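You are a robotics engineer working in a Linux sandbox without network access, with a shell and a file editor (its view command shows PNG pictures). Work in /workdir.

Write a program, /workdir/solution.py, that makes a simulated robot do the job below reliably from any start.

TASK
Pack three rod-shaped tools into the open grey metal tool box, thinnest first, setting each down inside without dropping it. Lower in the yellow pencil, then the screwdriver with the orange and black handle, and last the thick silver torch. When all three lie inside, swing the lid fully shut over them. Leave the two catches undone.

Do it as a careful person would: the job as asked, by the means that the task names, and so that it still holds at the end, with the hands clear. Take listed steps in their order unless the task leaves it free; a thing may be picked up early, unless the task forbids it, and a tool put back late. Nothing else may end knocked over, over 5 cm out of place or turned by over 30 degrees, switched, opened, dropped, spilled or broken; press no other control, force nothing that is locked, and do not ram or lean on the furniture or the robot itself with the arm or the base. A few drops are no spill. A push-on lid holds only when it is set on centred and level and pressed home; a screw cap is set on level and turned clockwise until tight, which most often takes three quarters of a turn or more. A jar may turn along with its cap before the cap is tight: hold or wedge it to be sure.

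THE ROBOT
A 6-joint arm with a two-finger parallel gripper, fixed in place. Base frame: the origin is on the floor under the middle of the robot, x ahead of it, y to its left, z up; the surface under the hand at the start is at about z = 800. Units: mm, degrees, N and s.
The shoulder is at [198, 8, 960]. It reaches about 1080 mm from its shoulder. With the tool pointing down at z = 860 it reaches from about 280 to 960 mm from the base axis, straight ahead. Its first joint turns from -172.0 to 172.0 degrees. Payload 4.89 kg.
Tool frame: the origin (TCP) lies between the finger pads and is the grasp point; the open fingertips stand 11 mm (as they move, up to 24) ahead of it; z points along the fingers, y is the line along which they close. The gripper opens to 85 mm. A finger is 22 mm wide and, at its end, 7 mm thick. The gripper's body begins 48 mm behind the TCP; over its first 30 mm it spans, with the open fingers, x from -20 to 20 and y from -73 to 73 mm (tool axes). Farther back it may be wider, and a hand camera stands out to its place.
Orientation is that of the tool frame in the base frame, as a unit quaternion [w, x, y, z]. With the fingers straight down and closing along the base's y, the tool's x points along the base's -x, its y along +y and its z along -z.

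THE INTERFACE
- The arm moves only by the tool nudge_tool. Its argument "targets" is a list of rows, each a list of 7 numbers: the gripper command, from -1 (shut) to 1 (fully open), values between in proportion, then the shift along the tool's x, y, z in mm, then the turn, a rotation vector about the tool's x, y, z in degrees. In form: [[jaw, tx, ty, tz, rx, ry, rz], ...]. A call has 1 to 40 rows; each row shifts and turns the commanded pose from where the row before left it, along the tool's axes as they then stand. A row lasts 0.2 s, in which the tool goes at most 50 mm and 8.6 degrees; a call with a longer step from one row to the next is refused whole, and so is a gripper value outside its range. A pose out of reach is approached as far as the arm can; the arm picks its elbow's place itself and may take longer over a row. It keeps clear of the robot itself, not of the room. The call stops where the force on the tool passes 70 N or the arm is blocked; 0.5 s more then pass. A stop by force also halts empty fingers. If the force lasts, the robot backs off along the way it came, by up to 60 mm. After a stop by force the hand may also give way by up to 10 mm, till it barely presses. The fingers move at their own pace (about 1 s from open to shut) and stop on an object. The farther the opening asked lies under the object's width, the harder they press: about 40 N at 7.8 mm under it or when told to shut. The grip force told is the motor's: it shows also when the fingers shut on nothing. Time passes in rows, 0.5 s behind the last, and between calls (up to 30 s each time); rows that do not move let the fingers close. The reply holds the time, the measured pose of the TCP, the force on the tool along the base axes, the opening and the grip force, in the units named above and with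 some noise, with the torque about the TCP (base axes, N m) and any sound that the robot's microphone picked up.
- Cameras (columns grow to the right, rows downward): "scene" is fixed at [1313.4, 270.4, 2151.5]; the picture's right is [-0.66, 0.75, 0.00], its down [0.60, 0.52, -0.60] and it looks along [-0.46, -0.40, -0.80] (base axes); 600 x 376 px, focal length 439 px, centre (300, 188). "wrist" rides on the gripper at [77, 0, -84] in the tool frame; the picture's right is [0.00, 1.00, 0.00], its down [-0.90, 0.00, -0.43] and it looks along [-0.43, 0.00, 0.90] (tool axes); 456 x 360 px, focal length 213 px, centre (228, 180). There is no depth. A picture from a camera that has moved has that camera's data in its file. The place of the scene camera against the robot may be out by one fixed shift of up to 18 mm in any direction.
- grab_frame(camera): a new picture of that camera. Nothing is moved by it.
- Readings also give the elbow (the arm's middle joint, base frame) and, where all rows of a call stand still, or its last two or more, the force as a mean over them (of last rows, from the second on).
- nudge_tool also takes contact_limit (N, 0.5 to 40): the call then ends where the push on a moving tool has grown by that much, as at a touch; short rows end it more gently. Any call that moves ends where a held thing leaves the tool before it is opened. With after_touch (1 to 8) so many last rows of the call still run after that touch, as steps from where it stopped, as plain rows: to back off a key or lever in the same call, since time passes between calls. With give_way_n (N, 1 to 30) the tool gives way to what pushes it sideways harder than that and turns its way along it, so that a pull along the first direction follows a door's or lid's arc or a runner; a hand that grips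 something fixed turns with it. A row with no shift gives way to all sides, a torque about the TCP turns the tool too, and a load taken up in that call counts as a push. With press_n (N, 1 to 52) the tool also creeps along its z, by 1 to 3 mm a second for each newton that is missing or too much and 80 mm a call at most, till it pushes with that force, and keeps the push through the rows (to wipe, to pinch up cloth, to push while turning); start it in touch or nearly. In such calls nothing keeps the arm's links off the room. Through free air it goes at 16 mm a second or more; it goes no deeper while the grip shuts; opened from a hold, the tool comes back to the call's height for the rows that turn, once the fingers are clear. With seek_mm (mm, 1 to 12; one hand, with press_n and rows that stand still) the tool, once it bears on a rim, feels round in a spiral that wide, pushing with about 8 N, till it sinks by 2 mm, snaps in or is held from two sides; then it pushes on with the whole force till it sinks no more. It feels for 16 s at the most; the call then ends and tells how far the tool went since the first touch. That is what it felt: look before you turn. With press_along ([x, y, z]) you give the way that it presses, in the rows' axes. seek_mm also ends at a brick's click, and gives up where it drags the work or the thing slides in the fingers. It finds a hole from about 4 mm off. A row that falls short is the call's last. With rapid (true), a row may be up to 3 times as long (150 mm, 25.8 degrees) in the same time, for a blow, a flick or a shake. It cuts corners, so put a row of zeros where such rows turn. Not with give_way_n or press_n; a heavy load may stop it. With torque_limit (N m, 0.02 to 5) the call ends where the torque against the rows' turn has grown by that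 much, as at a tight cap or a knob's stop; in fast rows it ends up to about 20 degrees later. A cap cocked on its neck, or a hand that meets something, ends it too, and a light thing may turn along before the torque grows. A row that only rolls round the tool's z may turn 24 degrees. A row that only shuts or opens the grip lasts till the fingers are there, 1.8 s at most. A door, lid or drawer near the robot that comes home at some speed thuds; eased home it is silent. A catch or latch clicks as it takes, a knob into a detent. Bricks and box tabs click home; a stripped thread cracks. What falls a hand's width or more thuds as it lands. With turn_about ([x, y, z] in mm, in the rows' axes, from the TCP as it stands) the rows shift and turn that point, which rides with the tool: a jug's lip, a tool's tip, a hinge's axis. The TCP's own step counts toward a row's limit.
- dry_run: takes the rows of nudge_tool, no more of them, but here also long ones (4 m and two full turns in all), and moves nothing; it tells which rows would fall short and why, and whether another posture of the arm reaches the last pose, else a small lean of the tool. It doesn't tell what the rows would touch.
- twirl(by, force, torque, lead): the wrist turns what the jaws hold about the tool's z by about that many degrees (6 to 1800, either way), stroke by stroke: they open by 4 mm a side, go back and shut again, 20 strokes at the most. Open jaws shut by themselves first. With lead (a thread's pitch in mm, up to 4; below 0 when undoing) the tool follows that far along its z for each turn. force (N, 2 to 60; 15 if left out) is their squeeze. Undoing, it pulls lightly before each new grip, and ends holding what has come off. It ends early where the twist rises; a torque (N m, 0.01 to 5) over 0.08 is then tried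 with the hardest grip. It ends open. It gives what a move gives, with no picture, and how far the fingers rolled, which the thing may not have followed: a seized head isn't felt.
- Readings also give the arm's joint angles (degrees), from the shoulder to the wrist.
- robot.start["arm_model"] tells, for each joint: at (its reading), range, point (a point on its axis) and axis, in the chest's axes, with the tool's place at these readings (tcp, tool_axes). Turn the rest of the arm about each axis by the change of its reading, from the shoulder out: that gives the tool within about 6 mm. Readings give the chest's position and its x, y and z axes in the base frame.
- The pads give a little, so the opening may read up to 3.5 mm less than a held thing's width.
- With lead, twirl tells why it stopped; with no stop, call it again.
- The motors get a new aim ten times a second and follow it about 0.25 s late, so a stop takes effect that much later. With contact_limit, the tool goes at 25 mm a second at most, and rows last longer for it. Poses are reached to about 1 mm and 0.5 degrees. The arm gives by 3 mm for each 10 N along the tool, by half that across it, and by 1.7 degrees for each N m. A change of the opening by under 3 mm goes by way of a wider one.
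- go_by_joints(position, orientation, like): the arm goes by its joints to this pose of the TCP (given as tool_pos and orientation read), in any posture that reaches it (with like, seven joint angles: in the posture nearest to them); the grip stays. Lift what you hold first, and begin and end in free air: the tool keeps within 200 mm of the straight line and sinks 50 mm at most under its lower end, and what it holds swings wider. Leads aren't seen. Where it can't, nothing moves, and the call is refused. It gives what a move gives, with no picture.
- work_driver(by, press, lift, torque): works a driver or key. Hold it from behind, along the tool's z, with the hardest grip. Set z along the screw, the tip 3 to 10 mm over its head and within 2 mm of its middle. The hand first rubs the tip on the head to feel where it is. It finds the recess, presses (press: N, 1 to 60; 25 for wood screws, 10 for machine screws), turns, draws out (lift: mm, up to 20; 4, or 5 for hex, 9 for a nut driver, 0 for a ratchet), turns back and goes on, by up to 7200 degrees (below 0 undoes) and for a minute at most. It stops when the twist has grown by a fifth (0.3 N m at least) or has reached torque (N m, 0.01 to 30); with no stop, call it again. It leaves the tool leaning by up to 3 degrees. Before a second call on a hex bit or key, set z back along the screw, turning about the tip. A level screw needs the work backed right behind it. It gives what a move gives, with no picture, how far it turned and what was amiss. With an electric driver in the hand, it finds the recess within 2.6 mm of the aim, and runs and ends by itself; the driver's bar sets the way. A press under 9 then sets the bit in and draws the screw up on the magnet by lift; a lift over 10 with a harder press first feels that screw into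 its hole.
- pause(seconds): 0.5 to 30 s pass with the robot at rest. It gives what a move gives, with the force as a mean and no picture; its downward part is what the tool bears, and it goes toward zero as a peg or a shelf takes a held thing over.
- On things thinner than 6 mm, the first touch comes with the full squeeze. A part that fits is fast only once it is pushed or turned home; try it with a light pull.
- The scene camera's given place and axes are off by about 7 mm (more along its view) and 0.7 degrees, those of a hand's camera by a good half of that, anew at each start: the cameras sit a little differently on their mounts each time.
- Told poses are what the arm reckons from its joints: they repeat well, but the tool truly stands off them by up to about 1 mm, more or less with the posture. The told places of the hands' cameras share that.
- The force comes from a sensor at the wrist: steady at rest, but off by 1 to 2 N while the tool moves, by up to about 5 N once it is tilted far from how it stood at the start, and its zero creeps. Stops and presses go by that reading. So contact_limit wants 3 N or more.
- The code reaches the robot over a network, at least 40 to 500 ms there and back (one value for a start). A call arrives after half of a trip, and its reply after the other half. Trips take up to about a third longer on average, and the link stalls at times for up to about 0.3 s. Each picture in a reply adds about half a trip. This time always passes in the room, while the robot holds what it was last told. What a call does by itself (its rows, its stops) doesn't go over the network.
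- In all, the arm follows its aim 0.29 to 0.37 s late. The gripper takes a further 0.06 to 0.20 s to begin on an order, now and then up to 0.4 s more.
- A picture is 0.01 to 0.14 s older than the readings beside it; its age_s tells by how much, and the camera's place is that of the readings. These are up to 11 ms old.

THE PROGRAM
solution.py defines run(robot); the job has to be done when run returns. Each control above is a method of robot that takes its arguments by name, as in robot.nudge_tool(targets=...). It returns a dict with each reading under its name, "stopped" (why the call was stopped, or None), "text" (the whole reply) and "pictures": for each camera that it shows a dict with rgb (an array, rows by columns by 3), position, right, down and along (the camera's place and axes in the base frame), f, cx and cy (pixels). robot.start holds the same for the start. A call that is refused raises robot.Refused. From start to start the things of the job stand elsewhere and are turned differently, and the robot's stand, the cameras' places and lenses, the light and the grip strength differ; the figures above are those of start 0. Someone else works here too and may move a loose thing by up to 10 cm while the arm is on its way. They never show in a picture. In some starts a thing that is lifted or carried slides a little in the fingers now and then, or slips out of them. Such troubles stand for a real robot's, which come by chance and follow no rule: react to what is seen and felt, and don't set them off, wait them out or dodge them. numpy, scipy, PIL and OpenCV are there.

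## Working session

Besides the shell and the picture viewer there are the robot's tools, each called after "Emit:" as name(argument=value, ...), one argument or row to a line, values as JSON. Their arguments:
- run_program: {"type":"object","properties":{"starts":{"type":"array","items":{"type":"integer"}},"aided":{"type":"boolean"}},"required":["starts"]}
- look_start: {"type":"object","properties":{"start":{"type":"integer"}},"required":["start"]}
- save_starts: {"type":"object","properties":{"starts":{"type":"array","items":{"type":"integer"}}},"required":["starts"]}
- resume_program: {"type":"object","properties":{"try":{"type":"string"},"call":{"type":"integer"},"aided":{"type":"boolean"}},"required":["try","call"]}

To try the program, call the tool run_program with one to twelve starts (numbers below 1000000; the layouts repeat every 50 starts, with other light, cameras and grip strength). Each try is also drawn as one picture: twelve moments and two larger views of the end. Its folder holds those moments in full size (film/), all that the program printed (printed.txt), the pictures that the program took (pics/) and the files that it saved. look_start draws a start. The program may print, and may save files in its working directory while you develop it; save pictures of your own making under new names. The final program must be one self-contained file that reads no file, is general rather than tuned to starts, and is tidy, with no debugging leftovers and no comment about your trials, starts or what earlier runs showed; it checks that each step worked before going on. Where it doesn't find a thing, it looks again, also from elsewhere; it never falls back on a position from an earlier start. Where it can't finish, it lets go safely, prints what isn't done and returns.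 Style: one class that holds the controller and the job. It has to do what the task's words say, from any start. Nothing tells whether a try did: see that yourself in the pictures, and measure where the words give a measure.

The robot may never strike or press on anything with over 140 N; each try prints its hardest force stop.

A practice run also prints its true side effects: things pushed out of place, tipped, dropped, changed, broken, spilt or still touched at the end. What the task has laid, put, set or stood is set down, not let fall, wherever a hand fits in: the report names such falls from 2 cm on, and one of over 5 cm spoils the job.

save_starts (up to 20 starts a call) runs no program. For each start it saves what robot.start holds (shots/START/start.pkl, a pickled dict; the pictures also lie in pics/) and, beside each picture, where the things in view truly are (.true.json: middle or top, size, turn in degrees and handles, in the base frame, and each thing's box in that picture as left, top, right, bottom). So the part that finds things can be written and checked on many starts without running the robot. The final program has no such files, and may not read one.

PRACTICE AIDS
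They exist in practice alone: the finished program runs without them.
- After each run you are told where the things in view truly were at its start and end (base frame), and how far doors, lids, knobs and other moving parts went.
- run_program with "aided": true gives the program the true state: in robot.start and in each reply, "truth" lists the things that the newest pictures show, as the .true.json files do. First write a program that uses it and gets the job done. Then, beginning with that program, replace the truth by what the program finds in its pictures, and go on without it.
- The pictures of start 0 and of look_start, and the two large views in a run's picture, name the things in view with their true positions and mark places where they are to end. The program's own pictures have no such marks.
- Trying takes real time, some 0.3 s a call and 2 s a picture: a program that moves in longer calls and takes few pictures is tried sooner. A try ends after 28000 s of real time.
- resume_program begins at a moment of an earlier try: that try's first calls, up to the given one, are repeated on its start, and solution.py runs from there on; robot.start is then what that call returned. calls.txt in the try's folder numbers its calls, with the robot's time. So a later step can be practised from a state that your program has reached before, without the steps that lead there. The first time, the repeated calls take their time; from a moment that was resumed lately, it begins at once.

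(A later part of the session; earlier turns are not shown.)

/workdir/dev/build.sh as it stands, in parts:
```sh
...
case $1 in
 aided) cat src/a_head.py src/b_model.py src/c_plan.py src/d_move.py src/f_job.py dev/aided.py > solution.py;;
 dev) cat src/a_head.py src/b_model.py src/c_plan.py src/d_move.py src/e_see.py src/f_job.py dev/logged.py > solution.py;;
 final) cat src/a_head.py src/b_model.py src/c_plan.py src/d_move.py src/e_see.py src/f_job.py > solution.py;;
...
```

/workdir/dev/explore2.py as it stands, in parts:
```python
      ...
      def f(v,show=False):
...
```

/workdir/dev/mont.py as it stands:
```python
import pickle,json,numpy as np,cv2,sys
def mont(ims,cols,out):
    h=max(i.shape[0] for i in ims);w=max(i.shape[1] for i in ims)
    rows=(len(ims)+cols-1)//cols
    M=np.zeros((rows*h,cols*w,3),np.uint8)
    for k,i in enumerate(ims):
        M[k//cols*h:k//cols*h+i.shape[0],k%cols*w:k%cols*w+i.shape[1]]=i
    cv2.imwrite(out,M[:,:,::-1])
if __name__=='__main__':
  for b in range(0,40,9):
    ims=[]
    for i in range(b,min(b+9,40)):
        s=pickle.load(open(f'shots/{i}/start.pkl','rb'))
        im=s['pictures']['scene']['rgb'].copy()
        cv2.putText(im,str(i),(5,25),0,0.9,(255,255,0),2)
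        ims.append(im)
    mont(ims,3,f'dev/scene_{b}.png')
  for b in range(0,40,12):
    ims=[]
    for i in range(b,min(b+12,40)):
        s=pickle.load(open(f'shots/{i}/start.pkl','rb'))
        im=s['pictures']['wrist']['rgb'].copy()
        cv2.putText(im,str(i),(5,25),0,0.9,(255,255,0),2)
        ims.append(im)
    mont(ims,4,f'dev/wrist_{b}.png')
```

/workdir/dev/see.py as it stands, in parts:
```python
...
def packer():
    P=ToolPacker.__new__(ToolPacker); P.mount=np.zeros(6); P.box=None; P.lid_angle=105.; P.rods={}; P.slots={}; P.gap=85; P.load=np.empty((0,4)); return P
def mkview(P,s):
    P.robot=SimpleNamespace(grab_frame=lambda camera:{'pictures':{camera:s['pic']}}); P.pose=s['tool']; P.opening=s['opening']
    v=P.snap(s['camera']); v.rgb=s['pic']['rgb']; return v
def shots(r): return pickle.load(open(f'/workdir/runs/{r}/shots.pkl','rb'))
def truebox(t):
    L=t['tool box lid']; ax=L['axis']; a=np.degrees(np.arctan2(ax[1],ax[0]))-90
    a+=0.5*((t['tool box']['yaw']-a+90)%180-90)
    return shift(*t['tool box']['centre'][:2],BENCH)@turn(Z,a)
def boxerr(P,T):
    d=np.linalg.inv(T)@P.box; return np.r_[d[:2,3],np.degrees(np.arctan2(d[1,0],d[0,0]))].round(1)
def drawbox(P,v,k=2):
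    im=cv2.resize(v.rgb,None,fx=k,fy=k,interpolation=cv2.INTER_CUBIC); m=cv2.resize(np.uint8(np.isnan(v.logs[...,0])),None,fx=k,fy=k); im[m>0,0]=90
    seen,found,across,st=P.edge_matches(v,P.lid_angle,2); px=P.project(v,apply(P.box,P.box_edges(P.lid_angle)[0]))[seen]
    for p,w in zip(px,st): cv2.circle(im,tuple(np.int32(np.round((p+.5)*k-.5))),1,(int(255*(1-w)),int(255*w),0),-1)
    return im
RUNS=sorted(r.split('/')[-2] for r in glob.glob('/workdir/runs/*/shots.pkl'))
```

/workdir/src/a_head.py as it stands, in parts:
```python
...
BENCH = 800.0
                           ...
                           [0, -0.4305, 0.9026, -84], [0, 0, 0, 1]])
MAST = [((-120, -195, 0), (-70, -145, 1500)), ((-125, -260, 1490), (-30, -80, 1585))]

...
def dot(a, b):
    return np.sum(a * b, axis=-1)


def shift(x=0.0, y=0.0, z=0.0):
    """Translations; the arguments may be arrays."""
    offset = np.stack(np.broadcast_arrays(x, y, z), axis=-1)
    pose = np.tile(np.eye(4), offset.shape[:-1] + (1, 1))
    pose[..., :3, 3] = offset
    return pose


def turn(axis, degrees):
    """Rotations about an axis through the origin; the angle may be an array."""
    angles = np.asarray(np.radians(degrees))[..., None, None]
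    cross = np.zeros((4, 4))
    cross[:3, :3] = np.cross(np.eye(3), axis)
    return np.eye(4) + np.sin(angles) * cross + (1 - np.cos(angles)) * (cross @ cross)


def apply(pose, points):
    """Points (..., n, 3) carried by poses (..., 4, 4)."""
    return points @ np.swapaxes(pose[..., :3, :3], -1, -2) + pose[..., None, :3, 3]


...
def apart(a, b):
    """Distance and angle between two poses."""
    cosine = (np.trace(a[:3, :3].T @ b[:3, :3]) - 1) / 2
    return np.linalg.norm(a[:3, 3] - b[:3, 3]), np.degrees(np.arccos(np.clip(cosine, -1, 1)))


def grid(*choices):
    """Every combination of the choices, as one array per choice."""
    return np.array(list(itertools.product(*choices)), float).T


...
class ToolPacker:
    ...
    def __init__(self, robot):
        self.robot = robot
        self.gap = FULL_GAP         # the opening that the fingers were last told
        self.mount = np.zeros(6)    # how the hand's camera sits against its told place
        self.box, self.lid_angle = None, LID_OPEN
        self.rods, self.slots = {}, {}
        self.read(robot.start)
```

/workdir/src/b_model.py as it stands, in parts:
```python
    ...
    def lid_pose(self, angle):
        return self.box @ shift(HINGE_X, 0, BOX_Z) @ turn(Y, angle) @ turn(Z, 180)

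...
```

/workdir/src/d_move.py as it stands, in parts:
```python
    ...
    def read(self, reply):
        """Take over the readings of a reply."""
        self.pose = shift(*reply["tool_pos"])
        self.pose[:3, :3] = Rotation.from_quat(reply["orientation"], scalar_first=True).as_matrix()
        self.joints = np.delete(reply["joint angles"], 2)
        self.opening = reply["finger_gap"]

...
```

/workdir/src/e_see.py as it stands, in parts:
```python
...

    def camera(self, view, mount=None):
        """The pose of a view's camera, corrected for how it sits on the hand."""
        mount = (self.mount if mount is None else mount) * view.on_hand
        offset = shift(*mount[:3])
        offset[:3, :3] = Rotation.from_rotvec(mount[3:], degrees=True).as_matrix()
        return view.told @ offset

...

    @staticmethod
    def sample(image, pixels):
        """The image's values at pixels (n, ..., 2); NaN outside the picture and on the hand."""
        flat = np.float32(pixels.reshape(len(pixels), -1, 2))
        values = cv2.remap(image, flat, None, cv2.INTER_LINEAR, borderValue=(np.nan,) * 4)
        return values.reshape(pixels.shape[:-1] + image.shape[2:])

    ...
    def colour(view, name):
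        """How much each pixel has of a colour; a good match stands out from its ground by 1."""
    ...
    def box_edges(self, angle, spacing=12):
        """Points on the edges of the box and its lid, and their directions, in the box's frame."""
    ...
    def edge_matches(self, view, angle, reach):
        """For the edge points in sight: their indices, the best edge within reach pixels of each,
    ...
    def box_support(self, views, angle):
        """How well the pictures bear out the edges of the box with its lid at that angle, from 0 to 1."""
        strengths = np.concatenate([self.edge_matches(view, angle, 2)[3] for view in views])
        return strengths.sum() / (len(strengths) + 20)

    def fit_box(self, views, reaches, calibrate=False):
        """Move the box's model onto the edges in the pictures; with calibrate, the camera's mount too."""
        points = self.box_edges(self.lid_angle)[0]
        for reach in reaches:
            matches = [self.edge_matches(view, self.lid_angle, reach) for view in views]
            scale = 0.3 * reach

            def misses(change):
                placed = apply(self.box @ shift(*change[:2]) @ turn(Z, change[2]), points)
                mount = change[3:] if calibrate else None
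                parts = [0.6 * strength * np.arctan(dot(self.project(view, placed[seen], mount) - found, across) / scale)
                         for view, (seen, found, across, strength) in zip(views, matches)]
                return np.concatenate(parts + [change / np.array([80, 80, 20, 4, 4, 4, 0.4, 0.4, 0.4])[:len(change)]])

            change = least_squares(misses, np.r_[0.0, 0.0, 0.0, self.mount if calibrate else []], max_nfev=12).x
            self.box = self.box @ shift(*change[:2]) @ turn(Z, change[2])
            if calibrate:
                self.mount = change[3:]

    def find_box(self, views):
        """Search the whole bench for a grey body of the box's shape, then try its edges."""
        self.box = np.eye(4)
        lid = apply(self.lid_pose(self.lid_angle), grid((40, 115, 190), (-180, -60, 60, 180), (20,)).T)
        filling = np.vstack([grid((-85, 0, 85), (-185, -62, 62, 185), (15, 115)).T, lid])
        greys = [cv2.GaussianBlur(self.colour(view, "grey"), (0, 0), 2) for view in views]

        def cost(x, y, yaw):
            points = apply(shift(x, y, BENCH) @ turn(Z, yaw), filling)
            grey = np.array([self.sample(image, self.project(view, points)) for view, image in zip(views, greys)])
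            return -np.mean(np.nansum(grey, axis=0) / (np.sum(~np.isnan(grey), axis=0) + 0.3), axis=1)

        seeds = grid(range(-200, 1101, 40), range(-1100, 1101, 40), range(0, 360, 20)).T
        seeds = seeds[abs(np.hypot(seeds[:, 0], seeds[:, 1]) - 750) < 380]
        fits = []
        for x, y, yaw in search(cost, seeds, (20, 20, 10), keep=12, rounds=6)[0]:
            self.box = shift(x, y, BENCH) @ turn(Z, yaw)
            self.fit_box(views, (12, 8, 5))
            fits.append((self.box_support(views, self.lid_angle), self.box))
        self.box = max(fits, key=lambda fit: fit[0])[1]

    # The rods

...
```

Emit:
run_program(
  starts=[50,51,52,54,57,58,60,61,62,63,65,66],
  aided=true,
)

```text
start 50: the program ran to its end; ended at 32 s after 18 calls; force stops 0; side effects: none; picture: runs/012_start50/film.png
truly, at the start (base frame, mm): pencil middle [441.0, -136.0, 804.0], turned 0.0 degrees; tool box middle [703.0, -437.0, 866.0], turned -47.0 degrees; cross screwdriver middle [312.0, -334.0, 815.0], turned 87.0 degrees; torch middle [822.0, 161.0, 822.0], turned 138.0 degrees; tool box lid middle [812.0, -554.0, 1025.0], turned to 105.0 degrees (shut 0.0, open 105.0)
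truly, at the end (base frame, mm): pencil middle [441.0, -136.0, 804.0], turned 0.0 degrees; tool box middle [703.0, -437.0, 866.0], turned -47.0 degrees; cross screwdriver middle [312.0, -334.0, 815.0], turned 87.0 degrees; torch middle [822.0, 161.0, 822.0], turned 138.0 degrees; tool box lid middle [812.0, -554.0, 1025.0], turned to 105.0 degrees (shut 0.0, open 105.0); blue-marked slat middle [1013.0, -68.0, 807.0], turned -112.0 degrees; red-marked slat middle [1083.0, -80.0, 807.0], turned -112.0 degrees; left tool box catch middle [695.0, -267.0, 891.0], turned to 80.0 degrees (shut 0.0, open 80.0); wood crumb middle [896.0, -244.0, 802.0], turned -97.0 degrees
truly, parts that move: tool box lid turns from 0 (shut) to 105 (open) degrees: 105 at the start, 105 to 105 on the way, 105 at the end; right tool box catch turns from 0 (shut) to 80 (open) degrees: 80 at the start, 80 to 80 on the way, 80 at the end; left tool box catch turns from 0 (shut) to 80 (open) degrees: 80 at the start, 80 to 80 on the way, 80 at the end

start 51: the program ran to its end; ended at 35 s after 18 calls; force stops 0; side effects: none; picture: runs/012_start51/film.png
truly, at the start (base frame, mm): pencil middle [324.0, 283.0, 804.0], turned -173.0 degrees; tool box middle [689.0, 309.0, 866.0], turned 73.0 degrees; cross screwdriver middle [759.0, -54.0, 815.0], turned -130.0 degrees; torch middle [78.0, 704.0, 822.0], turned -176.0 degrees; tool box lid middle [736.0, 462.0, 1025.0], turned to 105.0 degrees (shut 0.0, open 105.0)
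truly, at the end (base frame, mm): pencil middle [324.0, 283.0, 804.0], turned -173.0 degrees; tool box middle [689.0, 309.0, 866.0], turned 73.0 degrees; cross screwdriver middle [759.0, -54.0, 815.0], turned -130.0 degrees; torch middle [78.0, 704.0, 822.0], turned -176.0 degrees; tool box lid middle [736.0, 462.0, 1025.0], turned to 105.0 degrees (shut 0.0, open 105.0); blue-marked slat middle [351.0, 731.0, 807.0], turned -22.0 degrees; wooden offcut middle [116.0, 937.0, 807.0], turned 68.0 degrees; red-marked slat middle [362.0, 800.0, 807.0], turned -22.0 degrees; wooden slat middle [169.0, 958.0, 822.0], turned -24.0 degrees; blue-ended offcut middle [73.0, 957.0, 807.0], turned 67.0 degrees; wooden slat middle [292.0, 963.0, 807.0], turned -32.0 degrees; white-marked slat middle [417.0, 867.0, 838.0], turned -31.0 degrees; wooden offcut middle [407.0, 936.0, 822.0], turned -53.0 degrees; wooden slat middle [-84.0, 992.0, 816.0], turned -67.0 degrees; wooden slat middle [459.0, 924.0, 871.0], turned -48.0 degrees; wooden slat middle [485.0, 906.0, 855.0], turned -50.0 degrees
truly, parts that move: tool box lid turns from 0 (shut) to 105 (open) degrees: 105 at the start, 105 to 105 on the way, 105 at the end; left tool box catch turns from 0 (shut) to 80 (open) degrees: 80 at the start, 80 to 80 on the way, 80 at the end; right tool box catch turns from 0 (shut) to 80 (open) degrees: 80 at the start, 80 to 80 on the way, 80 at the end; gauge plunger slides from 0 (shut) to 40 (open) mm: -0 at the start, -0 to -0 on the way, -0 at the end; meter on key slides from 0 (shut) to 2 (open) mm: -0 at the start, -0 to -0 on the way, -0 at the end

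start 52: the program ran to its end; ended at 46 s after 18 calls; force stops 0; side effects: none; picture: runs/012_start52/film.png
truly, at the start (base frame, mm): pencil middle [419.0, -186.0, 804.0], turned 47.0 degrees; tool box middle [577.0, -412.0, 866.0], turned 101.0 degrees; cross screwdriver middle [367.0, -763.0, 815.0], turned -144.0 degrees; torch middle [536.0, 56.0, 822.0], turned -81.0 degrees; tool box lid middle [545.0, -255.0, 1025.0], turned to 105.0 degrees (shut 0.0, open 105.0)
truly, at the end (base frame, mm): pencil middle [419.0, -186.0, 804.0], turned 47.0 degrees; tool box middle [577.0, -412.0, 866.0], turned 101.0 degrees; cross screwdriver middle [367.0, -763.0, 815.0], turned -144.0 degrees; torch middle [536.0, 56.0, 822.0], turned -81.0 degrees; tool box lid middle [545.0, -255.0, 1025.0], turned to 105.0 degrees (shut 0.0, open 105.0); wood crumb middle [634.0, -88.0, 802.0], turned -68.0 degrees; wood crumb middle [672.0, -110.0, 802.0], turned -65.0 degrees; wood crumb middle [696.0, -89.0, 802.0], turned -40.0 degrees; blue-marked slat middle [715.0, 118.0, 807.0], turned -67.0 degrees; wood crumb middle [654.0, -144.0, 802.0], turned 63.0 degrees; wood crumb middle [711.0, -143.0, 802.0], turned -47.0 degrees; wood crumb middle [737.0, -116.0, 802.0], turned 61.0 degrees; red-marked slat middle [772.0, 159.0, 807.0], turned -67.0 degrees; wood crumb middle [777.0, -141.0, 802.0], turned 5.0 degrees; wood crumb middle [801.0, -117.0, 802.0], turned 55.0 degrees; wood crumb middle [816.0, -90.0, 802.0], turned 82.0 degrees
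truly, parts that move: tool box lid turns from 0 (shut) to 105 (open) degrees: 105 at the start, 105 to 105 on the way, 105 at the end; left tool box catch turns from 0 (shut) to 80 (open) degrees: 80 at the start, 80 to 80 on the way, 80 at the end; right tool box catch turns from 0 (shut) to 80 (open) degrees: 80 at the start, 80 to 80 on the way, 80 at the end; meter on key slides from 0 (shut) to 2 (open) mm: -0 at the start, -0 to -0 on the way, -0 at the end

start 54: the program ran to its end; ended at 51 s after 18 calls; force stops 0; side effects: none; picture: runs/012_start54/film.png
truly, at the start (base frame, mm): pencil middle [627.0, -23.0, 804.0], turned -120.0 degrees; tool box middle [725.0, -259.0, 866.0], turned -94.0 degrees; cross screwdriver middle [587.0, -798.0, 815.0], turned 116.0 degrees; torch middle [680.0, 353.0, 822.0], turned -123.0 degrees; tool box lid middle [715.0, -418.0, 1025.0], turned to 105.0 degrees (shut 0.0, open 105.0)
truly, at the end (base frame, mm): pencil middle [627.0, -23.0, 804.0], turned -120.0 degrees; tool box middle [725.0, -259.0, 866.0], turned -94.0 degrees; cross screwdriver middle [587.0, -798.0, 815.0], turned 116.0 degrees; torch middle [680.0, 353.0, 822.0], turned -123.0 degrees; tool box lid middle [715.0, -418.0, 1025.0], turned to 105.0 degrees (shut 0.0, open 105.0); blue-marked slat middle [865.0, 218.0, 807.0], turned -67.0 degrees; red-marked slat middle [922.0, 259.0, 807.0], turned -67.0 degrees; wooden offcut middle [845.0, 530.0, 807.0], turned 23.0 degrees; wooden slat middle [897.0, 507.0, 822.0], turned -69.0 degrees; white-marked slat middle [1008.0, 268.0, 838.0], turned -76.0 degrees; blue-ended offcut middle [828.0, 575.0, 807.0], turned 22.0 degrees; wooden slat middle [988.0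, 423.0, 807.0], turned -77.0 degrees; wooden offcut middle [1050.0, 324.0, 822.0], turned -98.0 degrees; wooden slat middle [1078.0, 278.0, 871.0], turned -93.0 degrees; wooden offcut middle [1008.0, 562.0, 822.0], turned -69.0 degrees; wooden slat middle [1039.0, 528.0, 807.0], turned -77.0 degrees
truly, parts that move: tool box lid turns from 0 (shut) to 105 (open) degrees: 105 at the start, 105 to 105 on the way, 105 at the end; right tool box catch turns from 0 (shut) to 80 (open) degrees: 80 at the start, 80 to 80 on the way, 80 at the end; left tool box catch turns from 0 (shut) to 80 (open) degrees: 80 at the start, 80 to 80 on the way, 80 at the end; gauge plunger slides from 0 (shut) to 40 (open) mm: -0 at the start, -0 to -0 on the way, -0 at the end; meter on key slides from 0 (shut) to 2 (open) mm: -0 at the start, -0 to -0 on the way, -0 at the end

start 57: the program ran to its end; ended at 43 s after 18 calls; force stops 0; side effects: none; picture: runs/012_start57/film.png
truly, at the start (base frame, mm): pencil middle [756.0, 97.0, 804.0], turned 102.0 degrees; tool box middle [671.0, -255.0, 866.0], turned -106.0 degrees; cross screwdriver middle [562.0, -571.0, 815.0], turned 116.0 degrees; torch middle [662.0, 500.0, 822.0], turned -14.0 degrees; tool box lid middle [627.0, -409.0, 1025.0], turned to 105.0 degrees (shut 0.0, open 105.0)
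truly, at the end (base frame, mm): pencil middle [756.0, 97.0, 804.0], turned 102.0 degrees; tool box middle [671.0, -255.0, 866.0], turned -106.0 degrees; cross screwdriver middle [562.0, -571.0, 815.0], turned 116.0 degrees; torch middle [662.0, 500.0, 822.0], turned -14.0 degrees; tool box lid middle [627.0, -409.0, 1025.0], turned to 105.0 degrees (shut 0.0, open 105.0); wooden offcut middle [894.0, 630.0, 807.0], turned 23.0 degrees; blue-marked slat middle [915.0, 318.0, 807.0], turned -67.0 degrees; wooden slat middle [947.0, 608.0, 822.0], turned -69.0 degrees; blue-ended offcut middle [878.0, 675.0, 807.0], turned 22.0 degrees; red-marked slat middle [972.0, 359.0, 807.0], turned -67.0 degrees; wooden slat middle [1038.0, 524.0, 807.0], turned -77.0 degrees; white-marked slat middle [1057.0, 368.0, 838.0], turned -76.0 degrees; wooden slat middle [792.0, 810.0, 816.0], turned -112.0 degrees; wooden offcut middle [1100.0, 424.0, 822.0], turned -98.0 degrees; wooden offcut middle [1058.0, 662.0, 822.0], turned -69.0 degrees; wooden slat middle [1128.0, 378.0, 871.0], turned -93.0 degrees
truly, parts that move: tool box lid turns from 0 (shut) to 105 (open) degrees: 105 at the start, 105 to 105 on the way, 105 at the end; left tool box catch turns from 0 (shut) to 80 (open) degrees: 80 at the start, 80 to 80 on the way, 80 at the end; right tool box catch turns from 0 (shut) to 80 (open) degrees: 80 at the start, 80 to 80 on the way, 80 at the end; gauge plunger slides from 0 (shut) to 40 (open) mm: -0 at the start, -0 to -0 on the way, -0 at the end; meter on key slides from 0 (shut) to 2 (open) mm: -0 at the start, -0 to -0 on the way, -0 at the end

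start 58: the program ran to its end; ended at 44 s after 18 calls; force stops 0; side effects: none; picture: runs/012_start58/film.png
truly, at the start (base frame, mm): pencil middle [588.0, -242.0, 804.0], turned 109.0 degrees; tool box middle [424.0, -595.0, 866.0], turned 138.0 degrees; cross screwdriver middle [103.0, -799.0, 815.0], turned -155.0 degrees; torch middle [732.0, -138.0, 822.0], turned 126.0 degrees; tool box lid middle [305.0, -489.0, 1025.0], turned to 105.0 degrees (shut 0.0, open 105.0)
truly, at the end (base frame, mm): pencil middle [588.0, -242.0, 804.0], turned 109.0 degrees; tool box middle [424.0, -595.0, 866.0], turned 138.0 degrees; cross screwdriver middle [103.0, -799.0, 815.0], turned -155.0 degrees; torch middle [732.0, -138.0, 822.0], turned 126.0 degrees; tool box lid middle [305.0, -489.0, 1025.0], turned to 105.0 degrees (shut 0.0, open 105.0); blue-marked slat middle [872.0, -421.0, 807.0], turned -112.0 degrees; red-marked slat middle [941.0, -433.0, 807.0], turned -112.0 degrees; wooden offcut middle [1078.0, -187.0, 807.0], turned -22.0 degrees; wooden slat middle [1099.0, -240.0, 822.0], turned -114.0 degrees; blue-ended offcut middle [1098.0, -144.0, 807.0], turned -23.0 degrees; white-marked slat middle [1008.0, -487.0, 838.0], turned -121.0 degrees; wooden slat middle [1104.0, -363.0, 807.0], turned -122.0 degrees; right tool box catch middle [595.0, -600.0, 891.0], turned to 80.0 degrees (shut 0.0, open 80.0)
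truly, parts that move: tool box lid turns from 0 (shut) to 105 (open) degrees: 105 at the start, 105 to 105 on the way, 105 at the end; left tool box catch turns from 0 (shut) to 80 (open) degrees: 80 at the start, 80 to 80 on the way, 80 at the end; right tool box catch turns from 0 (shut) to 80 (open) degrees: 80 at the start, 80 to 80 on the way, 80 at the end; meter on key slides from 0 (shut) to 2 (open) mm: -0 at the start, -0 to -0 on the way, -0 at the end

start 60: the program ran to its end; ended at 36 s after 18 calls; force stops 0; side effects: none; picture: runs/012_start60/film.png
truly, at the start (base frame, mm): pencil middle [284.0, 375.0, 804.0], turned -38.0 degrees; tool box middle [561.0, 285.0, 866.0], turned -39.0 degrees; cross screwdriver middle [853.0, 66.0, 815.0], turned 117.0 degrees; torch middle [385.0, 429.0, 822.0], turned -83.0 degrees; tool box lid middle [685.0, 184.0, 1025.0], turned to 105.0 degrees (shut 0.0, open 105.0)
truly, at the end (base frame, mm): pencil middle [284.0, 375.0, 804.0], turned -38.0 degrees; tool box middle [561.0, 285.0, 866.0], turned -39.0 degrees; cross screwdriver middle [853.0, 66.0, 815.0], turned 117.0 degrees; torch middle [385.0, 429.0, 822.0], turned -83.0 degrees; tool box lid middle [685.0, 184.0, 1025.0], turned to 105.0 degrees (shut 0.0, open 105.0); left tool box catch middle [529.0, 453.0, 891.0], turned to 80.0 degrees (shut 0.0, open 80.0); right tool box catch middle [390.0, 282.0, 891.0], turned to 80.0 degrees (shut 0.0, open 80.0); wood crumb middle [511.0, 598.0, 802.0], turned -23.0 degrees; wood crumb middle [564.0, 573.0, 802.0], turned 108.0 degrees; wood crumb middle [553.0, 610.0, 802.0], turned -20.0 degrees; wood crumb middle [555.0, 642.0, 802.0], turned 5.0 degrees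; wood crumb middle [603.0, 614.0, 802.0], turned -2.0 degrees; wood crumb middle [603.0, 652.0, 802.0], turned 106.0 degrees; wood crumb middle [649.0, 662.0, 802.0], turned 50.0 degrees; wood crumb middle [649.0, 696.0, 802.0], turned 100.0 degrees; wood crumb middle [641.0, 726.0, 802.0], turned 127.0 degrees
truly, parts that move: tool box lid turns from 0 (shut) to 105 (open) degrees: 105 at the start, 105 to 105 on the way, 105 at the end; right tool box catch turns from 0 (shut) to 80 (open) degrees: 80 at the start, 80 to 80 on the way, 80 at the end; left tool box catch turns from 0 (shut) to 80 (open) degrees: 80 at the start, 80 to 80 on the way, 80 at the end; meter on key slides from 0 (shut) to 2 (open) mm: -0 at the start, -0 to -0 on the way, -0 at the end

start 61: the program ran to its end; ended at 43 s after 18 calls; force stops 0; side effects: none; picture: runs/012_start61/film.png
truly, at the start (base frame, mm): pencil middle [369.0, 499.0, 804.0], turned -25.0 degrees; tool box middle [614.0, 203.0, 866.0], turned -170.0 degrees; cross screwdriver middle [295.0, -123.0, 815.0], turned 63.0 degrees; torch middle [412.0, 874.0, 822.0], turned -70.0 degrees; tool box lid middle [456.0, 175.0, 1025.0], turned to 105.0 degrees (shut 0.0, open 105.0)
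truly, at the end (base frame, mm): pencil middle [369.0, 499.0, 804.0], turned -25.0 degrees; tool box middle [614.0, 203.0, 866.0], turned -170.0 degrees; cross screwdriver middle [295.0, -123.0, 815.0], turned 63.0 degrees; torch middle [412.0, 874.0, 822.0], turned -70.0 degrees; tool box lid middle [456.0, 175.0, 1025.0], turned to 105.0 degrees (shut 0.0, open 105.0); blue-marked slat middle [665.0, 768.0, 807.0], turned -67.0 degrees; wood crumb middle [584.0, 562.0, 802.0], turned -68.0 degrees; red-marked slat middle [722.0, 809.0, 807.0], turned -67.0 degrees; wooden offcut middle [644.0, 1080.0, 807.0], turned 23.0 degrees; wooden slat middle [697.0, 1058.0, 822.0], turned -69.0 degrees; blue-ended offcut middle [628.0, 1125.0, 807.0], turned 22.0 degrees; white-marked slat middle [807.0, 818.0, 838.0], turned -76.0 degrees
truly, parts that move: tool box lid turns from 0 (shut) to 105 (open) degrees: 105 at the start, 105 to 105 on the way, 105 at the end; right tool box catch turns from 0 (shut) to 80 (open) degrees: 80 at the start, 80 to 80 on the way, 80 at the end; left tool box catch turns from 0 (shut) to 80 (open) degrees: 80 at the start, 80 to 80 on the way, 80 at the end; gauge plunger slides from 0 (shut) to 40 (open) mm: -0 at the start, -0 to -0 on the way, -0 at the end; meter on key slides from 0 (shut) to 2 (open) mm: -0 at the start, -0 to -0 on the way, -0 at the end

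start 62: the program ran to its end; ended at 37 s after 18 calls; force stops 0; side effects: none; picture: runs/012_start62/film.png
truly, at the start (base frame, mm): pencil middle [288.0, -353.0, 804.0], turned 19.0 degrees; tool box middle [450.0, -651.0, 866.0], turned -90.0 degrees; cross screwdriver middle [519.0, -836.0, 815.0], turned -171.0 degrees; torch middle [369.0, -180.0, 822.0], turned 147.0 degrees; tool box lid middle [450.0, -810.0, 1025.0], turned to 105.0 degrees (shut 0.0, open 105.0); right tool box catch middle [340.0, -520.0, 891.0], turned to 80.0 degrees (shut 0.0, open 80.0)
truly, at the end (base frame, mm): pencil middle [288.0, -353.0, 804.0], turned 19.0 degrees; tool box middle [450.0, -651.0, 866.0], turned -90.0 degrees; cross screwdriver middle [519.0, -836.0, 815.0], turned -171.0 degrees; torch middle [369.0, -180.0, 822.0], turned 147.0 degrees; tool box lid middle [450.0, -810.0, 1025.0], turned to 105.0 degrees (shut 0.0, open 105.0); blue-marked slat middle [614.0, -182.0, 807.0], turned -67.0 degrees; wood crumb middle [534.0, -389.0, 802.0], turned -68.0 degrees; wood crumb middle [596.0, -389.0, 802.0], turned -40.0 degrees; wood crumb middle [572.0, -410.0, 802.0], turned -65.0 degrees; red-marked slat middle [672.0, -141.0, 807.0], turned -67.0 degrees; wood crumb middle [554.0, -444.0, 802.0], turned 63.0 degrees; right tool box catch middle [340.0, -520.0, 891.0], turned to 80.0 degrees (shut 0.0, open 80.0); left tool box catch middle [560.0, -520.0, 891.0], turned to 80.0 degrees (shut 0.0, open 80.0); wood crumb middle [637.0, -416.0, 802.0], turned 61.0 degrees; wood crumb middle [610.0, -443.0, 802.0], turned -47.0 degrees; white-marked slat middle [757.0, -132.0, 838.0], turned -76.0 degrees
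truly, parts that move: tool box lid turns from 0 (shut) to 105 (open) degrees: 105 at the start, 105 to 105 on the way, 105 at the end; right tool box catch turns from 0 (shut) to 80 (open) degrees: 80 at the start, 80 to 80 on the way, 80 at the end; left tool box catch turns from 0 (shut) to 80 (open) degrees: 80 at the start, 80 to 80 on the way, 80 at the end; gauge plunger slides from 0 (shut) to 40 (open) mm: -0 at the start, -0 to -0 on the way, -0 at the end

start 63: the program ran to its end; ended at 45 s after 19 calls; force stops 0; side effects: none; picture: runs/012_start63/film.png
truly, at the start (base frame, mm): pencil middle [443.0, 444.0, 804.0], turned -68.0 degrees; tool box middle [811.0, 395.0, 866.0], turned -44.0 degrees; cross screwdriver middle [1019.0, -186.0, 815.0], turned -35.0 degrees; torch middle [264.0, 473.0, 822.0], turned -47.0 degrees; tool box lid middle [926.0, 284.0, 1025.0], turned to 105.0 degrees (shut 0.0, open 105.0)
truly, at the end (base frame, mm): pencil middle [443.0, 444.0, 804.0], turned -68.0 degrees; tool box middle [811.0, 395.0, 866.0], turned -44.0 degrees; cross screwdriver middle [1019.0, -186.0, 815.0], turned -35.0 degrees; torch middle [264.0, 473.0, 822.0], turned -47.0 degrees; tool box lid middle [926.0, 284.0, 1025.0], turned to 105.0 degrees (shut 0.0, open 105.0); right tool box catch middle [641.0, 408.0, 891.0], turned to 80.0 degrees (shut 0.0, open 80.0); blue-marked slat middle [563.0, 731.0, 807.0], turned -22.0 degrees; red-marked slat middle [574.0, 800.0, 807.0], turned -22.0 degrees
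truly, parts that move: tool box lid turns from 0 (shut) to 105 (open) degrees: 105 at the start, 105 to 105 on the way, 105 at the end; right tool box catch turns from 0 (shut) to 80 (open) degrees: 80 at the start, 80 to 80 on the way, 80 at the end; left tool box catch turns from 0 (shut) to 80 (open) degrees: 80 at the start, 80 to 80 on the way, 80 at the end; meter on key slides from 0 (shut) to 2 (open) mm: -0 at the start, -0 to -0 on the way, -0 at the end

start 65: the program ran to its end; ended at 40 s after 18 calls; force stops 0; side effects: none; picture: runs/012_start65/film.png
truly, at the start (base frame, mm): pencil middle [692.0, 8.0, 804.0], turned -171.0 degrees; tool box middle [692.0, -255.0, 866.0], turned 98.0 degrees; cross screwdriver middle [557.0, -622.0, 815.0], turned -119.0 degrees; torch middle [641.0, 162.0, 822.0], turned 65.0 degrees; tool box lid middle [669.0, -96.0, 1025.0], turned to 105.0 degrees (shut 0.0, open 105.0)
truly, at the end (base frame, mm): pencil middle [692.0, 8.0, 804.0], turned -171.0 degrees; tool box middle [692.0, -255.0, 866.0], turned 98.0 degrees; cross screwdriver middle [557.0, -622.0, 815.0], turned -119.0 degrees; torch middle [641.0, 162.0, 822.0], turned 65.0 degrees; tool box lid middle [669.0, -96.0, 1025.0], turned to 105.0 degrees (shut 0.0, open 105.0); wood crumb middle [834.0, 12.0, 802.0], turned -68.0 degrees; wood crumb middle [872.0, -10.0, 802.0], turned -65.0 degrees; wood crumb middle [854.0, -44.0, 802.0], turned 63.0 degrees; wood crumb middle [896.0, 11.0, 802.0], turned -40.0 degrees; blue-marked slat middle [915.0, 218.0, 807.0], turned -67.0 degrees; wood crumb middle [911.0, -43.0, 802.0], turned -47.0 degrees; wood crumb middle [937.0, -16.0, 802.0], turned 61.0 degrees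; red-marked slat middle [972.0, 259.0, 807.0], turned -67.0 degrees; wood crumb middle [977.0, -41.0, 802.0], turned 5.0 degrees; wood crumb middle [1001.0, -17.0, 802.0], turned 55.0 degrees; wood crumb middle [1016.0, 10.0, 802.0], turned 82.0 degrees
truly, parts that move: tool box lid turns from 0 (shut) to 105 (open) degrees: 105 at the start, 105 to 105 on the way, 105 at the end; right tool box catch turns from 0 (shut) to 80 (open) degrees: 80 at the start, 80 to 80 on the way, 80 at the end; left tool box catch turns from 0 (shut) to 80 (open) degrees: 80 at the start, 80 to 80 on the way, 80 at the end; meter on key slides from 0 (shut) to 2 (open) mm: -0 at the start, -0 to -0 on the way, -0 at the end

start 66: the program ran to its end; ended at 40 s after 18 calls; force stops 0; side effects: none; picture: runs/012_start66/film.png
truly, at the start (base frame, mm): pencil middle [521.0, -429.0, 804.0], turned 41.0 degrees; tool box middle [389.0, -835.0, 866.0], turned -49.0 degrees; cross screwdriver middle [-13.0, -824.0, 815.0], turned 125.0 degrees; torch middle [656.0, -363.0, 822.0], turned 45.0 degrees; tool box lid middle [494.0, -956.0, 1025.0], turned to 105.0 degrees (shut 0.0, open 105.0)
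truly, at the end (base frame, mm): pencil middle [521.0, -429.0, 804.0], turned 41.0 degrees; tool box middle [389.0, -835.0, 866.0], turned -49.0 degrees; cross screwdriver middle [-13.0, -824.0, 815.0], turned 125.0 degrees; torch middle [656.0, -363.0, 822.0], turned 45.0 degrees; tool box lid middle [494.0, -956.0, 1025.0], turned to 105.0 degrees (shut 0.0, open 105.0); blue-marked slat middle [766.0, -527.0, 807.0], turned -112.0 degrees; red-marked slat middle [835.0, -539.0, 807.0], turned -112.0 degrees; wood crumb middle [563.0, -617.0, 802.0], turned -113.0 degrees; wood crumb middle [606.0, -661.0, 802.0], turned -85.0 degrees; wood crumb middle [574.0, -659.0, 802.0], turned -110.0 degrees; wood crumb middle [537.0, -670.0, 802.0], turned 18.0 degrees; white-marked slat middle [902.0, -594.0, 838.0], turned -121.0 degrees; wood crumb middle [616.0, -710.0, 802.0], turned 16.0 degrees; wood crumb middle [579.0, -709.0, 802.0], turned -92.0 degrees; left tool box catch middle [386.0, -665.0, 891.0], turned to 80.0 degrees (shut 0.0, open 80.0); wood crumb middle [690.0, -747.0, 802.0], turned 37.0 degrees
truly, parts that move: tool box lid turns from 0 (shut) to 105 (open) degrees: 105 at the start, 105 to 105 on the way, 105 at the end; left tool box catch turns from 0 (shut) to 80 (open) degrees: 80 at the start, 80 to 80 on the way, 80 at the end; right tool box catch turns from 0 (shut) to 80 (open) degrees: 80 at the start, 80 to 80 on the way, 80 at the end; meter on key slides from 0 (shut) to 2 (open) mm: -0 at the start, -0 to -0 on the way, -0 at the end
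```

```bash
cd /workdir/dev; cat > box_test2.py <<'E'
from see import *
from multiprocessing import Pool
def one(r):
    S=shots(r); P=packer(); V=[mkview(P,s) for s in S[:7]]; T=truebox(next(s['truth'] for s in S if 'tool box lid' in s['truth'] and 'tool box' in s['truth']))
    t0=time.time(); P.find_box(V[1:5]); e0=boxerr(P,T); s0=P.box_support(V[1:5],105); t1=time.time()-t0
    P.box=T; P.fit_box(V[1:5],(5,3,2)); sT=P.box_support(V[1:5],105)
    P.box=T@shift(6,-5)@turn(Z,1.5)
    P.fit_box(V[1:4]+V[5:7],(12,8,5,3,2,2),True)
    return f'{r} {e0} {s0:.2f} true {sT:.2f} {t1:.0f}s | {boxerr(P,T)} {P.box_support(V[5:7],105):.2f} {P.mount.round(1)}'
if __name__=='__main__':
    for l in Pool(2).imap(one,RUNS): print(l,flush=True)
E
OMP_NUM_THREADS=1 python3 box_test2.py
```

```text
009_start6 [-3.5 -5.2 -0.4] 0.62 true 0.62 2s | [ 1.5 -1.3  0. ] 0.66 [ 2.6  4.5 -3.9 -0.5  0.  -0.5]
010_start14 [-4.6 -2.3 -1.3] 0.51 true 0.52 2s | [-1.3 -0.3 -0. ] 0.70 [4.2 7.6 6.7 0.3 0.  0. ]
010_start20 [  12.2   -3.3 -179.9] 0.41 true 0.39 1s | [ 0.8 -0.6 -0.1] 0.55 [ 0.   3.1 -2.9 -0.5 -0.   0. ]
010_start3 [ 4.5 -7.4  0.1] 0.57 true 0.56 2s | [0.5 0.1 0. ] 0.64 [-2.1  0.6  2.9 -0.3  0.3 -0.2]
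010_start38 [ 2.3 -1.3 -0.8] 0.59 true 0.55 1s | [ 2.5 -0.9  0.3] 0.69 [ 0.5  0.9 -7.5  0.   0.3  0.6]
010_start5 [-4.  -5.8 -0.4] 0.56 true 0.55 1s | [ 2.3  0.1 -0.2] 0.68 [  2.1  -1.5 -10.6   0.2   0.2  -0.2]
010_start9 [92.5  7.8 90.3] 0.33 true 0.67 1s | [-1.6  0.8  0.1] 0.63 [-4.5  9.4 -6.3  0.3  0.3 -0.3]
012_start50 [1.  2.6 0.6] 0.61 true 0.60 2s | [1.8 0.9 0. ] 0.72 [-0.4  0.1  2.8  0.  -0.1  0.3]
012_start51 [0.1 1.8 0. ] 0.51 true 0.49 2s | [ 1.3 -1.4  0.1] 0.69 [-6.2 -0.3 -7.9  0.1  0.1 -0.4]
012_start52 [-3.1  2.6 -0. ] 0.56 true 0.57 2s | [ 1.  -0.5  0.1] 0.65 [ 4.3  1.  -1.9  0.3  0.1 -0.1]
012_start54 [-8.  -5.1 -0.1] 0.50 true 0.54 2s | [ 1.3 -0.1 -0.1] 0.68 [-3.1  4.8 -0.5 -0.  -0.1 -0.1]
012_start57 [-2.7  3.2  0.2] 0.60 true 0.60 1s | [ 2.  -1.6 -0.1] 0.65 [-1.5  0.4  3.2  0.2 -0.4  0.1]
012_start58 [-3.4  1.3 -0.2] 0.67 true 0.67 1s | [ 1.4  1.3 -0.1] 0.65 [-3.7 -3.2 -9.5 -0.1  0.1  0. ]
012_start60 [ 2.4  5.3 -0.2] 0.49 true 0.49 1s | [ 1.4  1.5 -0.5] 0.62 [ 5.5 -3.3 -5.3 -0.3 -0.6  0.2]
012_start61 [11.7  5.1 -0.3] 0.56 true 0.47 1s | [ 0.4  2.9 -0.3] 0.63 [-2.1  2.1 -4.4  0.5 -0.1  0.7]
012_start62 [-5.7 -0.6 -0.3] 0.63 true 0.62 1s | [-0.6 -1.5  0. ] 0.65 [-2.2  5.3 -5.1  0.2 -0.3 -0. ]
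012_start63 [-2.1  3.8 -0.2] 0.48 true 0.49 1s | [ 1.  -1.7 -0.5] 0.69 [-4.2  2.6 -2.3 -0.  -0.3  0.3]
012_start65 [9.5 0.3 0.9] 0.46 true 0.47 2s | [ 2.1  0.5 -0. ] 0.62 [ 1.1  1.6 -1.9 -0.4 -0.3 -0.4]
012_start66 [ 90.7  90.6 -96.8] 0.28 true 0.45 2s | [-5.5  0.  -0.3] 0.54 [-0.6  6.3 -1.4  0.1  0.1 -0.1]
```

```bash
cd /workdir; python3 - <<'E'
s=open('src/e_see.py').read()
old=s[s.index("    def fit_box("):s.index("    # The rods")]
new='''    def fit_box(self, views, reaches, calibrate=False):
        """Move the box's model onto the edges in the pictures; with calibrate, the cameras' mounts too."""
        points = self.box_edges(self.lid_angle)[0]
        for reach in reaches:
            matches = [self.edge_matches(view, self.lid_angle, reach) for view in views]

            def misses(change):
                placed = apply(self.box @ shift(*change[:2]) @ turn(Z, change[2]), points)
                mounts = change[3:].reshape(2, 6) if calibrate else None
                parts = [0.6 * strength * np.arctan(dot(self.project(view, placed[seen], mounts) - found, across) / (0.3 * reach))
                         for view, (seen, found, across, strength) in zip(views, matches)]
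                return np.concatenate(parts + [change / np.r_[80, 80, 20, MOUNT_PLAY.ravel()][:len(change)]])

            start = np.r_[np.zeros(3), self.mounts.ravel() if calibrate else []]
            change = least_squares(misses, start, max_nfev=10).x
            self.box = self.box @ shift(*change[:2]) @ turn(Z, change[2])
            if calibrate:
                self.mounts = change[3:].reshape(2, 6)

    def find_box(self, views):
        """For each heading, search the bench for a grey body of the box's shape; its edges decide."""
        self.box = np.eye(4)
        lid = apply(self.lid_pose(self.lid_angle), grid((40, 115, 190), (-180, -60, 60, 180), (20,)).T)
        filling = np.vstack([grid((-85, 0, 85), (-185, -62, 62, 185), (15, 115)).T, lid])
        greys = [cv2.GaussianBlur(self.colour(view, "grey"), (0, 0), 2) for view in views]
        x, y = grid(range(-200, 1101, 20), range(-1100, 1101, 20))
        places = shift(x, y, BENCH)[abs(np.hypot(x, y) - 750) < 350]
        mounts, fits = self.mounts, []
        for yaw in range(0, 360, 15):
            points = apply(places @ turn(Z, yaw), filling)
            grey = np.array([self.sample(image, self.project(view, points)) for view, image in zip(views, greys)])
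            grey = np.mean(np.nansum(grey, axis=0) / (np.sum(~np.isnan(grey), axis=0) + 0.3), axis=1)
            self.box, self.mounts = places[grey.argmax()] @ turn(Z, yaw), mounts
            self.fit_box(views, (14, 10))
            self.fit_box(views, (7, 4, 3), calibrate=True)
            fits.append((self.box_support(views, self.lid_angle), self.box, self.mounts))
        self.fits = fits
        _, self.box, self.mounts = max(fits, key=lambda fit: fit[0])

'''
s=s.replace(old,new)
old=s[s.index("    def camera("):s.index("    @staticmethod\n    def sample")]
new='''    def camera(self, view, mounts=None):
        """The pose of a view's camera, corrected for how it sits on its mount."""
        mount = (self.mounts if mounts is None else mounts)[int(view.on_hand)]
        offset = shift(*mount[:3])
        offset[:3, :3] = Rotation.from_rotvec(mount[3:], degrees=True).as_matrix()
        return view.told @ offset

    def project(self, view, points, mounts=None):
        camera = self.camera(view, mounts)
        seen = (points - camera[:3, 3]) @ camera[:3, :3]
        return view.centre + view.f * seen[..., :2] / np.maximum(seen[..., 2:], 1)

'''
s=s.replace(old,new)
open('src/e_see.py','w').write(s)
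s=open('src/a_head.py').read()
s=s.replace("        self.mount = np.zeros(6)    # how the hand's camera sits against its told place\n","        self.mounts = np.zeros((2, 6))      # how the cameras sit against their told places\n")
s=s.replace("MAST = [","MOUNT_PLAY = np.repeat([(14, 0.7), (4, 0.4)], 3, axis=1)       # shifts and turns; scene and wrist camera\nMAST = [")
open('src/a_head.py','w').write(s)
s=open('dev/see.py').read()
s=s.replace("P.mount=np.zeros(6)","P.mounts=np.zeros((2,6))")
open('dev/see.py','w').write(s)
E
cd dev; cat > box_test2.py <<'E'
from see import *
from multiprocessing import Pool
def one(r):
    S=shots(r); P=packer(); V=[mkview(P,s) for s in S[:7]]; T=truebox(next(s['truth'] for s in S if 'tool box lid' in s['truth'] and 'tool box' in s['truth']))
    t0=time.time(); P.find_box(V[1:5]); e0=boxerr(P,T); s0=P.box_support(V[1:5],105); t1=time.time()-t0
    good=[f[0] for f in P.fits if apart(f[1],T)[0]<15 and apart(f[1],T)[1]<3]; bad=[f[0] for f in P.fits if not(apart(f[1],T)[0]<15 and apart(f[1],T)[1]<3)]
    P.fit_box(V[1:7],(8,5,3,2,2),True)
    return f'{r} {e0} {s0:.2f} n{len(good)} bad {max(bad):.2f} {t1:.0f}s | {boxerr(P,T)} {P.box_support(V[5:7],105):.2f} {P.mounts[1].round(1)} {P.mounts[0,:3].round()}'
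if __name__=='__main__':
    for l in Pool(2).imap(one,RUNS): print(l,flush=True)
E
OMP_NUM_THREADS=1 python3 box_test2.py
```

```text
009_start6 [ 2.  -4.1 -0.3] 0.69 n3 bad 0.43 7s | [ 1.5 -1.3  0. ] 0.66 [ 2.5  4.6 -3.8 -0.5  0.1 -0.5] [-8. -9.  2.]
010_start14 [-3.4 -1.4 -0.1] 0.72 n3 bad 0.36 6s | [-1.2 -0.3 -0.1] 0.70 [4.2 7.5 6.7 0.2 0.  0. ] [ -5.   0. -10.]
010_start20 [ 0.7 -0.6 -0.1] 0.59 n2 bad 0.44 7s | [ 0.8 -0.5 -0.1] 0.55 [-0.1  3.1 -2.9 -0.5 -0.   0. ] [-1.  6. 19.]
010_start3 [-6.4 -0.5  0. ] 0.63 n3 bad 0.47 7s | [0.5 0.1 0. ] 0.64 [-2.2  0.5  2.9 -0.3  0.3 -0.2] [-6.  4. 10.]
010_start38 [-2.4 -3.2  0.2] 0.70 n2 bad 0.55 7s | [ 2.5 -0.9  0.3] 0.69 [ 0.5  0.9 -7.5  0.   0.3  0.5] [-3. 13.  1.]
010_start5 [-3.4  0.2 -0.6] 0.65 n2 bad 0.12 6s | [ 2.3  0.1 -0.2] 0.68 [  2.2  -1.5 -10.6   0.2   0.2  -0.2] [ 7. -7. -5.]
010_start9 [ 3.  -1.3  0. ] 0.74 n3 bad 0.42 6s | [0.  0.8 0. ] 0.68 [-5.1 10.8 -4.9  0.3  0.4 -0.3] [-6.  9. -5.]
012_start50 [4.1 4.7 0.1] 0.69 n3 bad 0.39 6s | [1.9 1.  0. ] 0.73 [-0.5  0.1  2.8  0.  -0.1  0.3] [-1. -9. -9.]
012_start51 [-3.3 -0.9 -0.3] 0.61 n3 bad 0.41 6s | [ 1.3 -1.3  0.1] 0.69 [-6.2 -0.3 -7.9  0.1  0.1 -0.4] [ 14.   1. -18.]
012_start52 [-2.9 -1.8  0.1] 0.64 n2 bad 0.38 7s | [ 1.3 -1.1  0.1] 0.65 [ 2.   1.2 -2.3  0.3  0.2 -0.1] [ 2. -8. -7.]
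012_start54 [-0.4  1.8  0. ] 0.68 n2 bad 0.54 6s | [ 1.3 -0.1 -0.1] 0.67 [-3.   4.7 -0.6 -0.  -0.1 -0.1] [-11.  15.  -8.]
012_start57 [-1.5 -0.5  0.2] 0.63 n2 bad 0.38 6s | [ 2.  -1.8 -0. ] 0.65 [-1.6  0.5  3.4  0.3 -0.4  0.1] [-2. -8.  7.]
012_start58 [-3.5  2.8 -0.3] 0.69 n3 bad 0.30 6s | [ 1.4  1.4 -0.1] 0.65 [-3.8 -3.2 -9.6 -0.1  0.1  0. ] [ 3.  7. -0.]
012_start60 [ 0.2  1.9 -0.5] 0.61 n2 bad 0.28 7s | [ 1.4  1.7 -0.5] 0.62 [ 5.3 -3.5 -5.2 -0.3 -0.6  0.2] [12.  2. 12.]
012_start61 [-1.1 -2.2  0.1] 0.70 n2 bad 0.54 7s | [ 0.5  2.9 -0.3] 0.64 [-1.9  2.2 -4.3  0.5 -0.1  0.7] [ 9. 14. -6.]
012_start62 [-3.7 -1.6 -0.2] 0.67 n1 bad 0.39 7s | [-0.7 -1.6  0. ] 0.65 [-1.8  5.9 -4.7  0.3 -0.3 -0. ] [-1. -1. -5.]
012_start63 [-2.1  2.1 -0.5] 0.67 n3 bad 0.35 7s | [ 1.1 -1.5 -0.5] 0.69 [-4.2  2.6 -2.4 -0.1 -0.3  0.3] [ 8. -2.  7.]
012_start65 [ 2.5 -2.3  0.1] 0.65 n2 bad 0.25 7s | [2.1 0.5 0. ] 0.62 [ 1.   1.6 -1.8 -0.4 -0.2 -0.4] [-11.   1.   2.]
012_start66 [-1.3 -1.1 -0.1] 0.63 n3 bad 0.43 7s | [-5.4 -0.  -0.2] 0.54 [-0.6  6.3 -1.4  0.1  0.1 -0.1] [2. 4. 4.]
```

```bash
cd /workdir/dev; cat > box_show.py <<'E'
from see import *
ims=[]
for r in sys.argv[1:]:
    S=shots(r); P=packer(); V=[mkview(P,s) for s in S[:7]]; T=truebox(next(s['truth'] for s in S if 'tool box lid' in s['truth'] and 'tool box' in s['truth']))
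    P.box=T; P.fit_box(V[1:7],(8,5,3,2,2),True); print(boxerr(P,T))
    ims+=[drawbox(P,v) for v in V[5:7]]
mont(ims,2,'/workdir/dev/v.png')
E
python3 box_show.py 012_start66 010_start20
```

```text
[-5.4  0.  -0.2]
[ 0.8 -0.6 -0.1]
```

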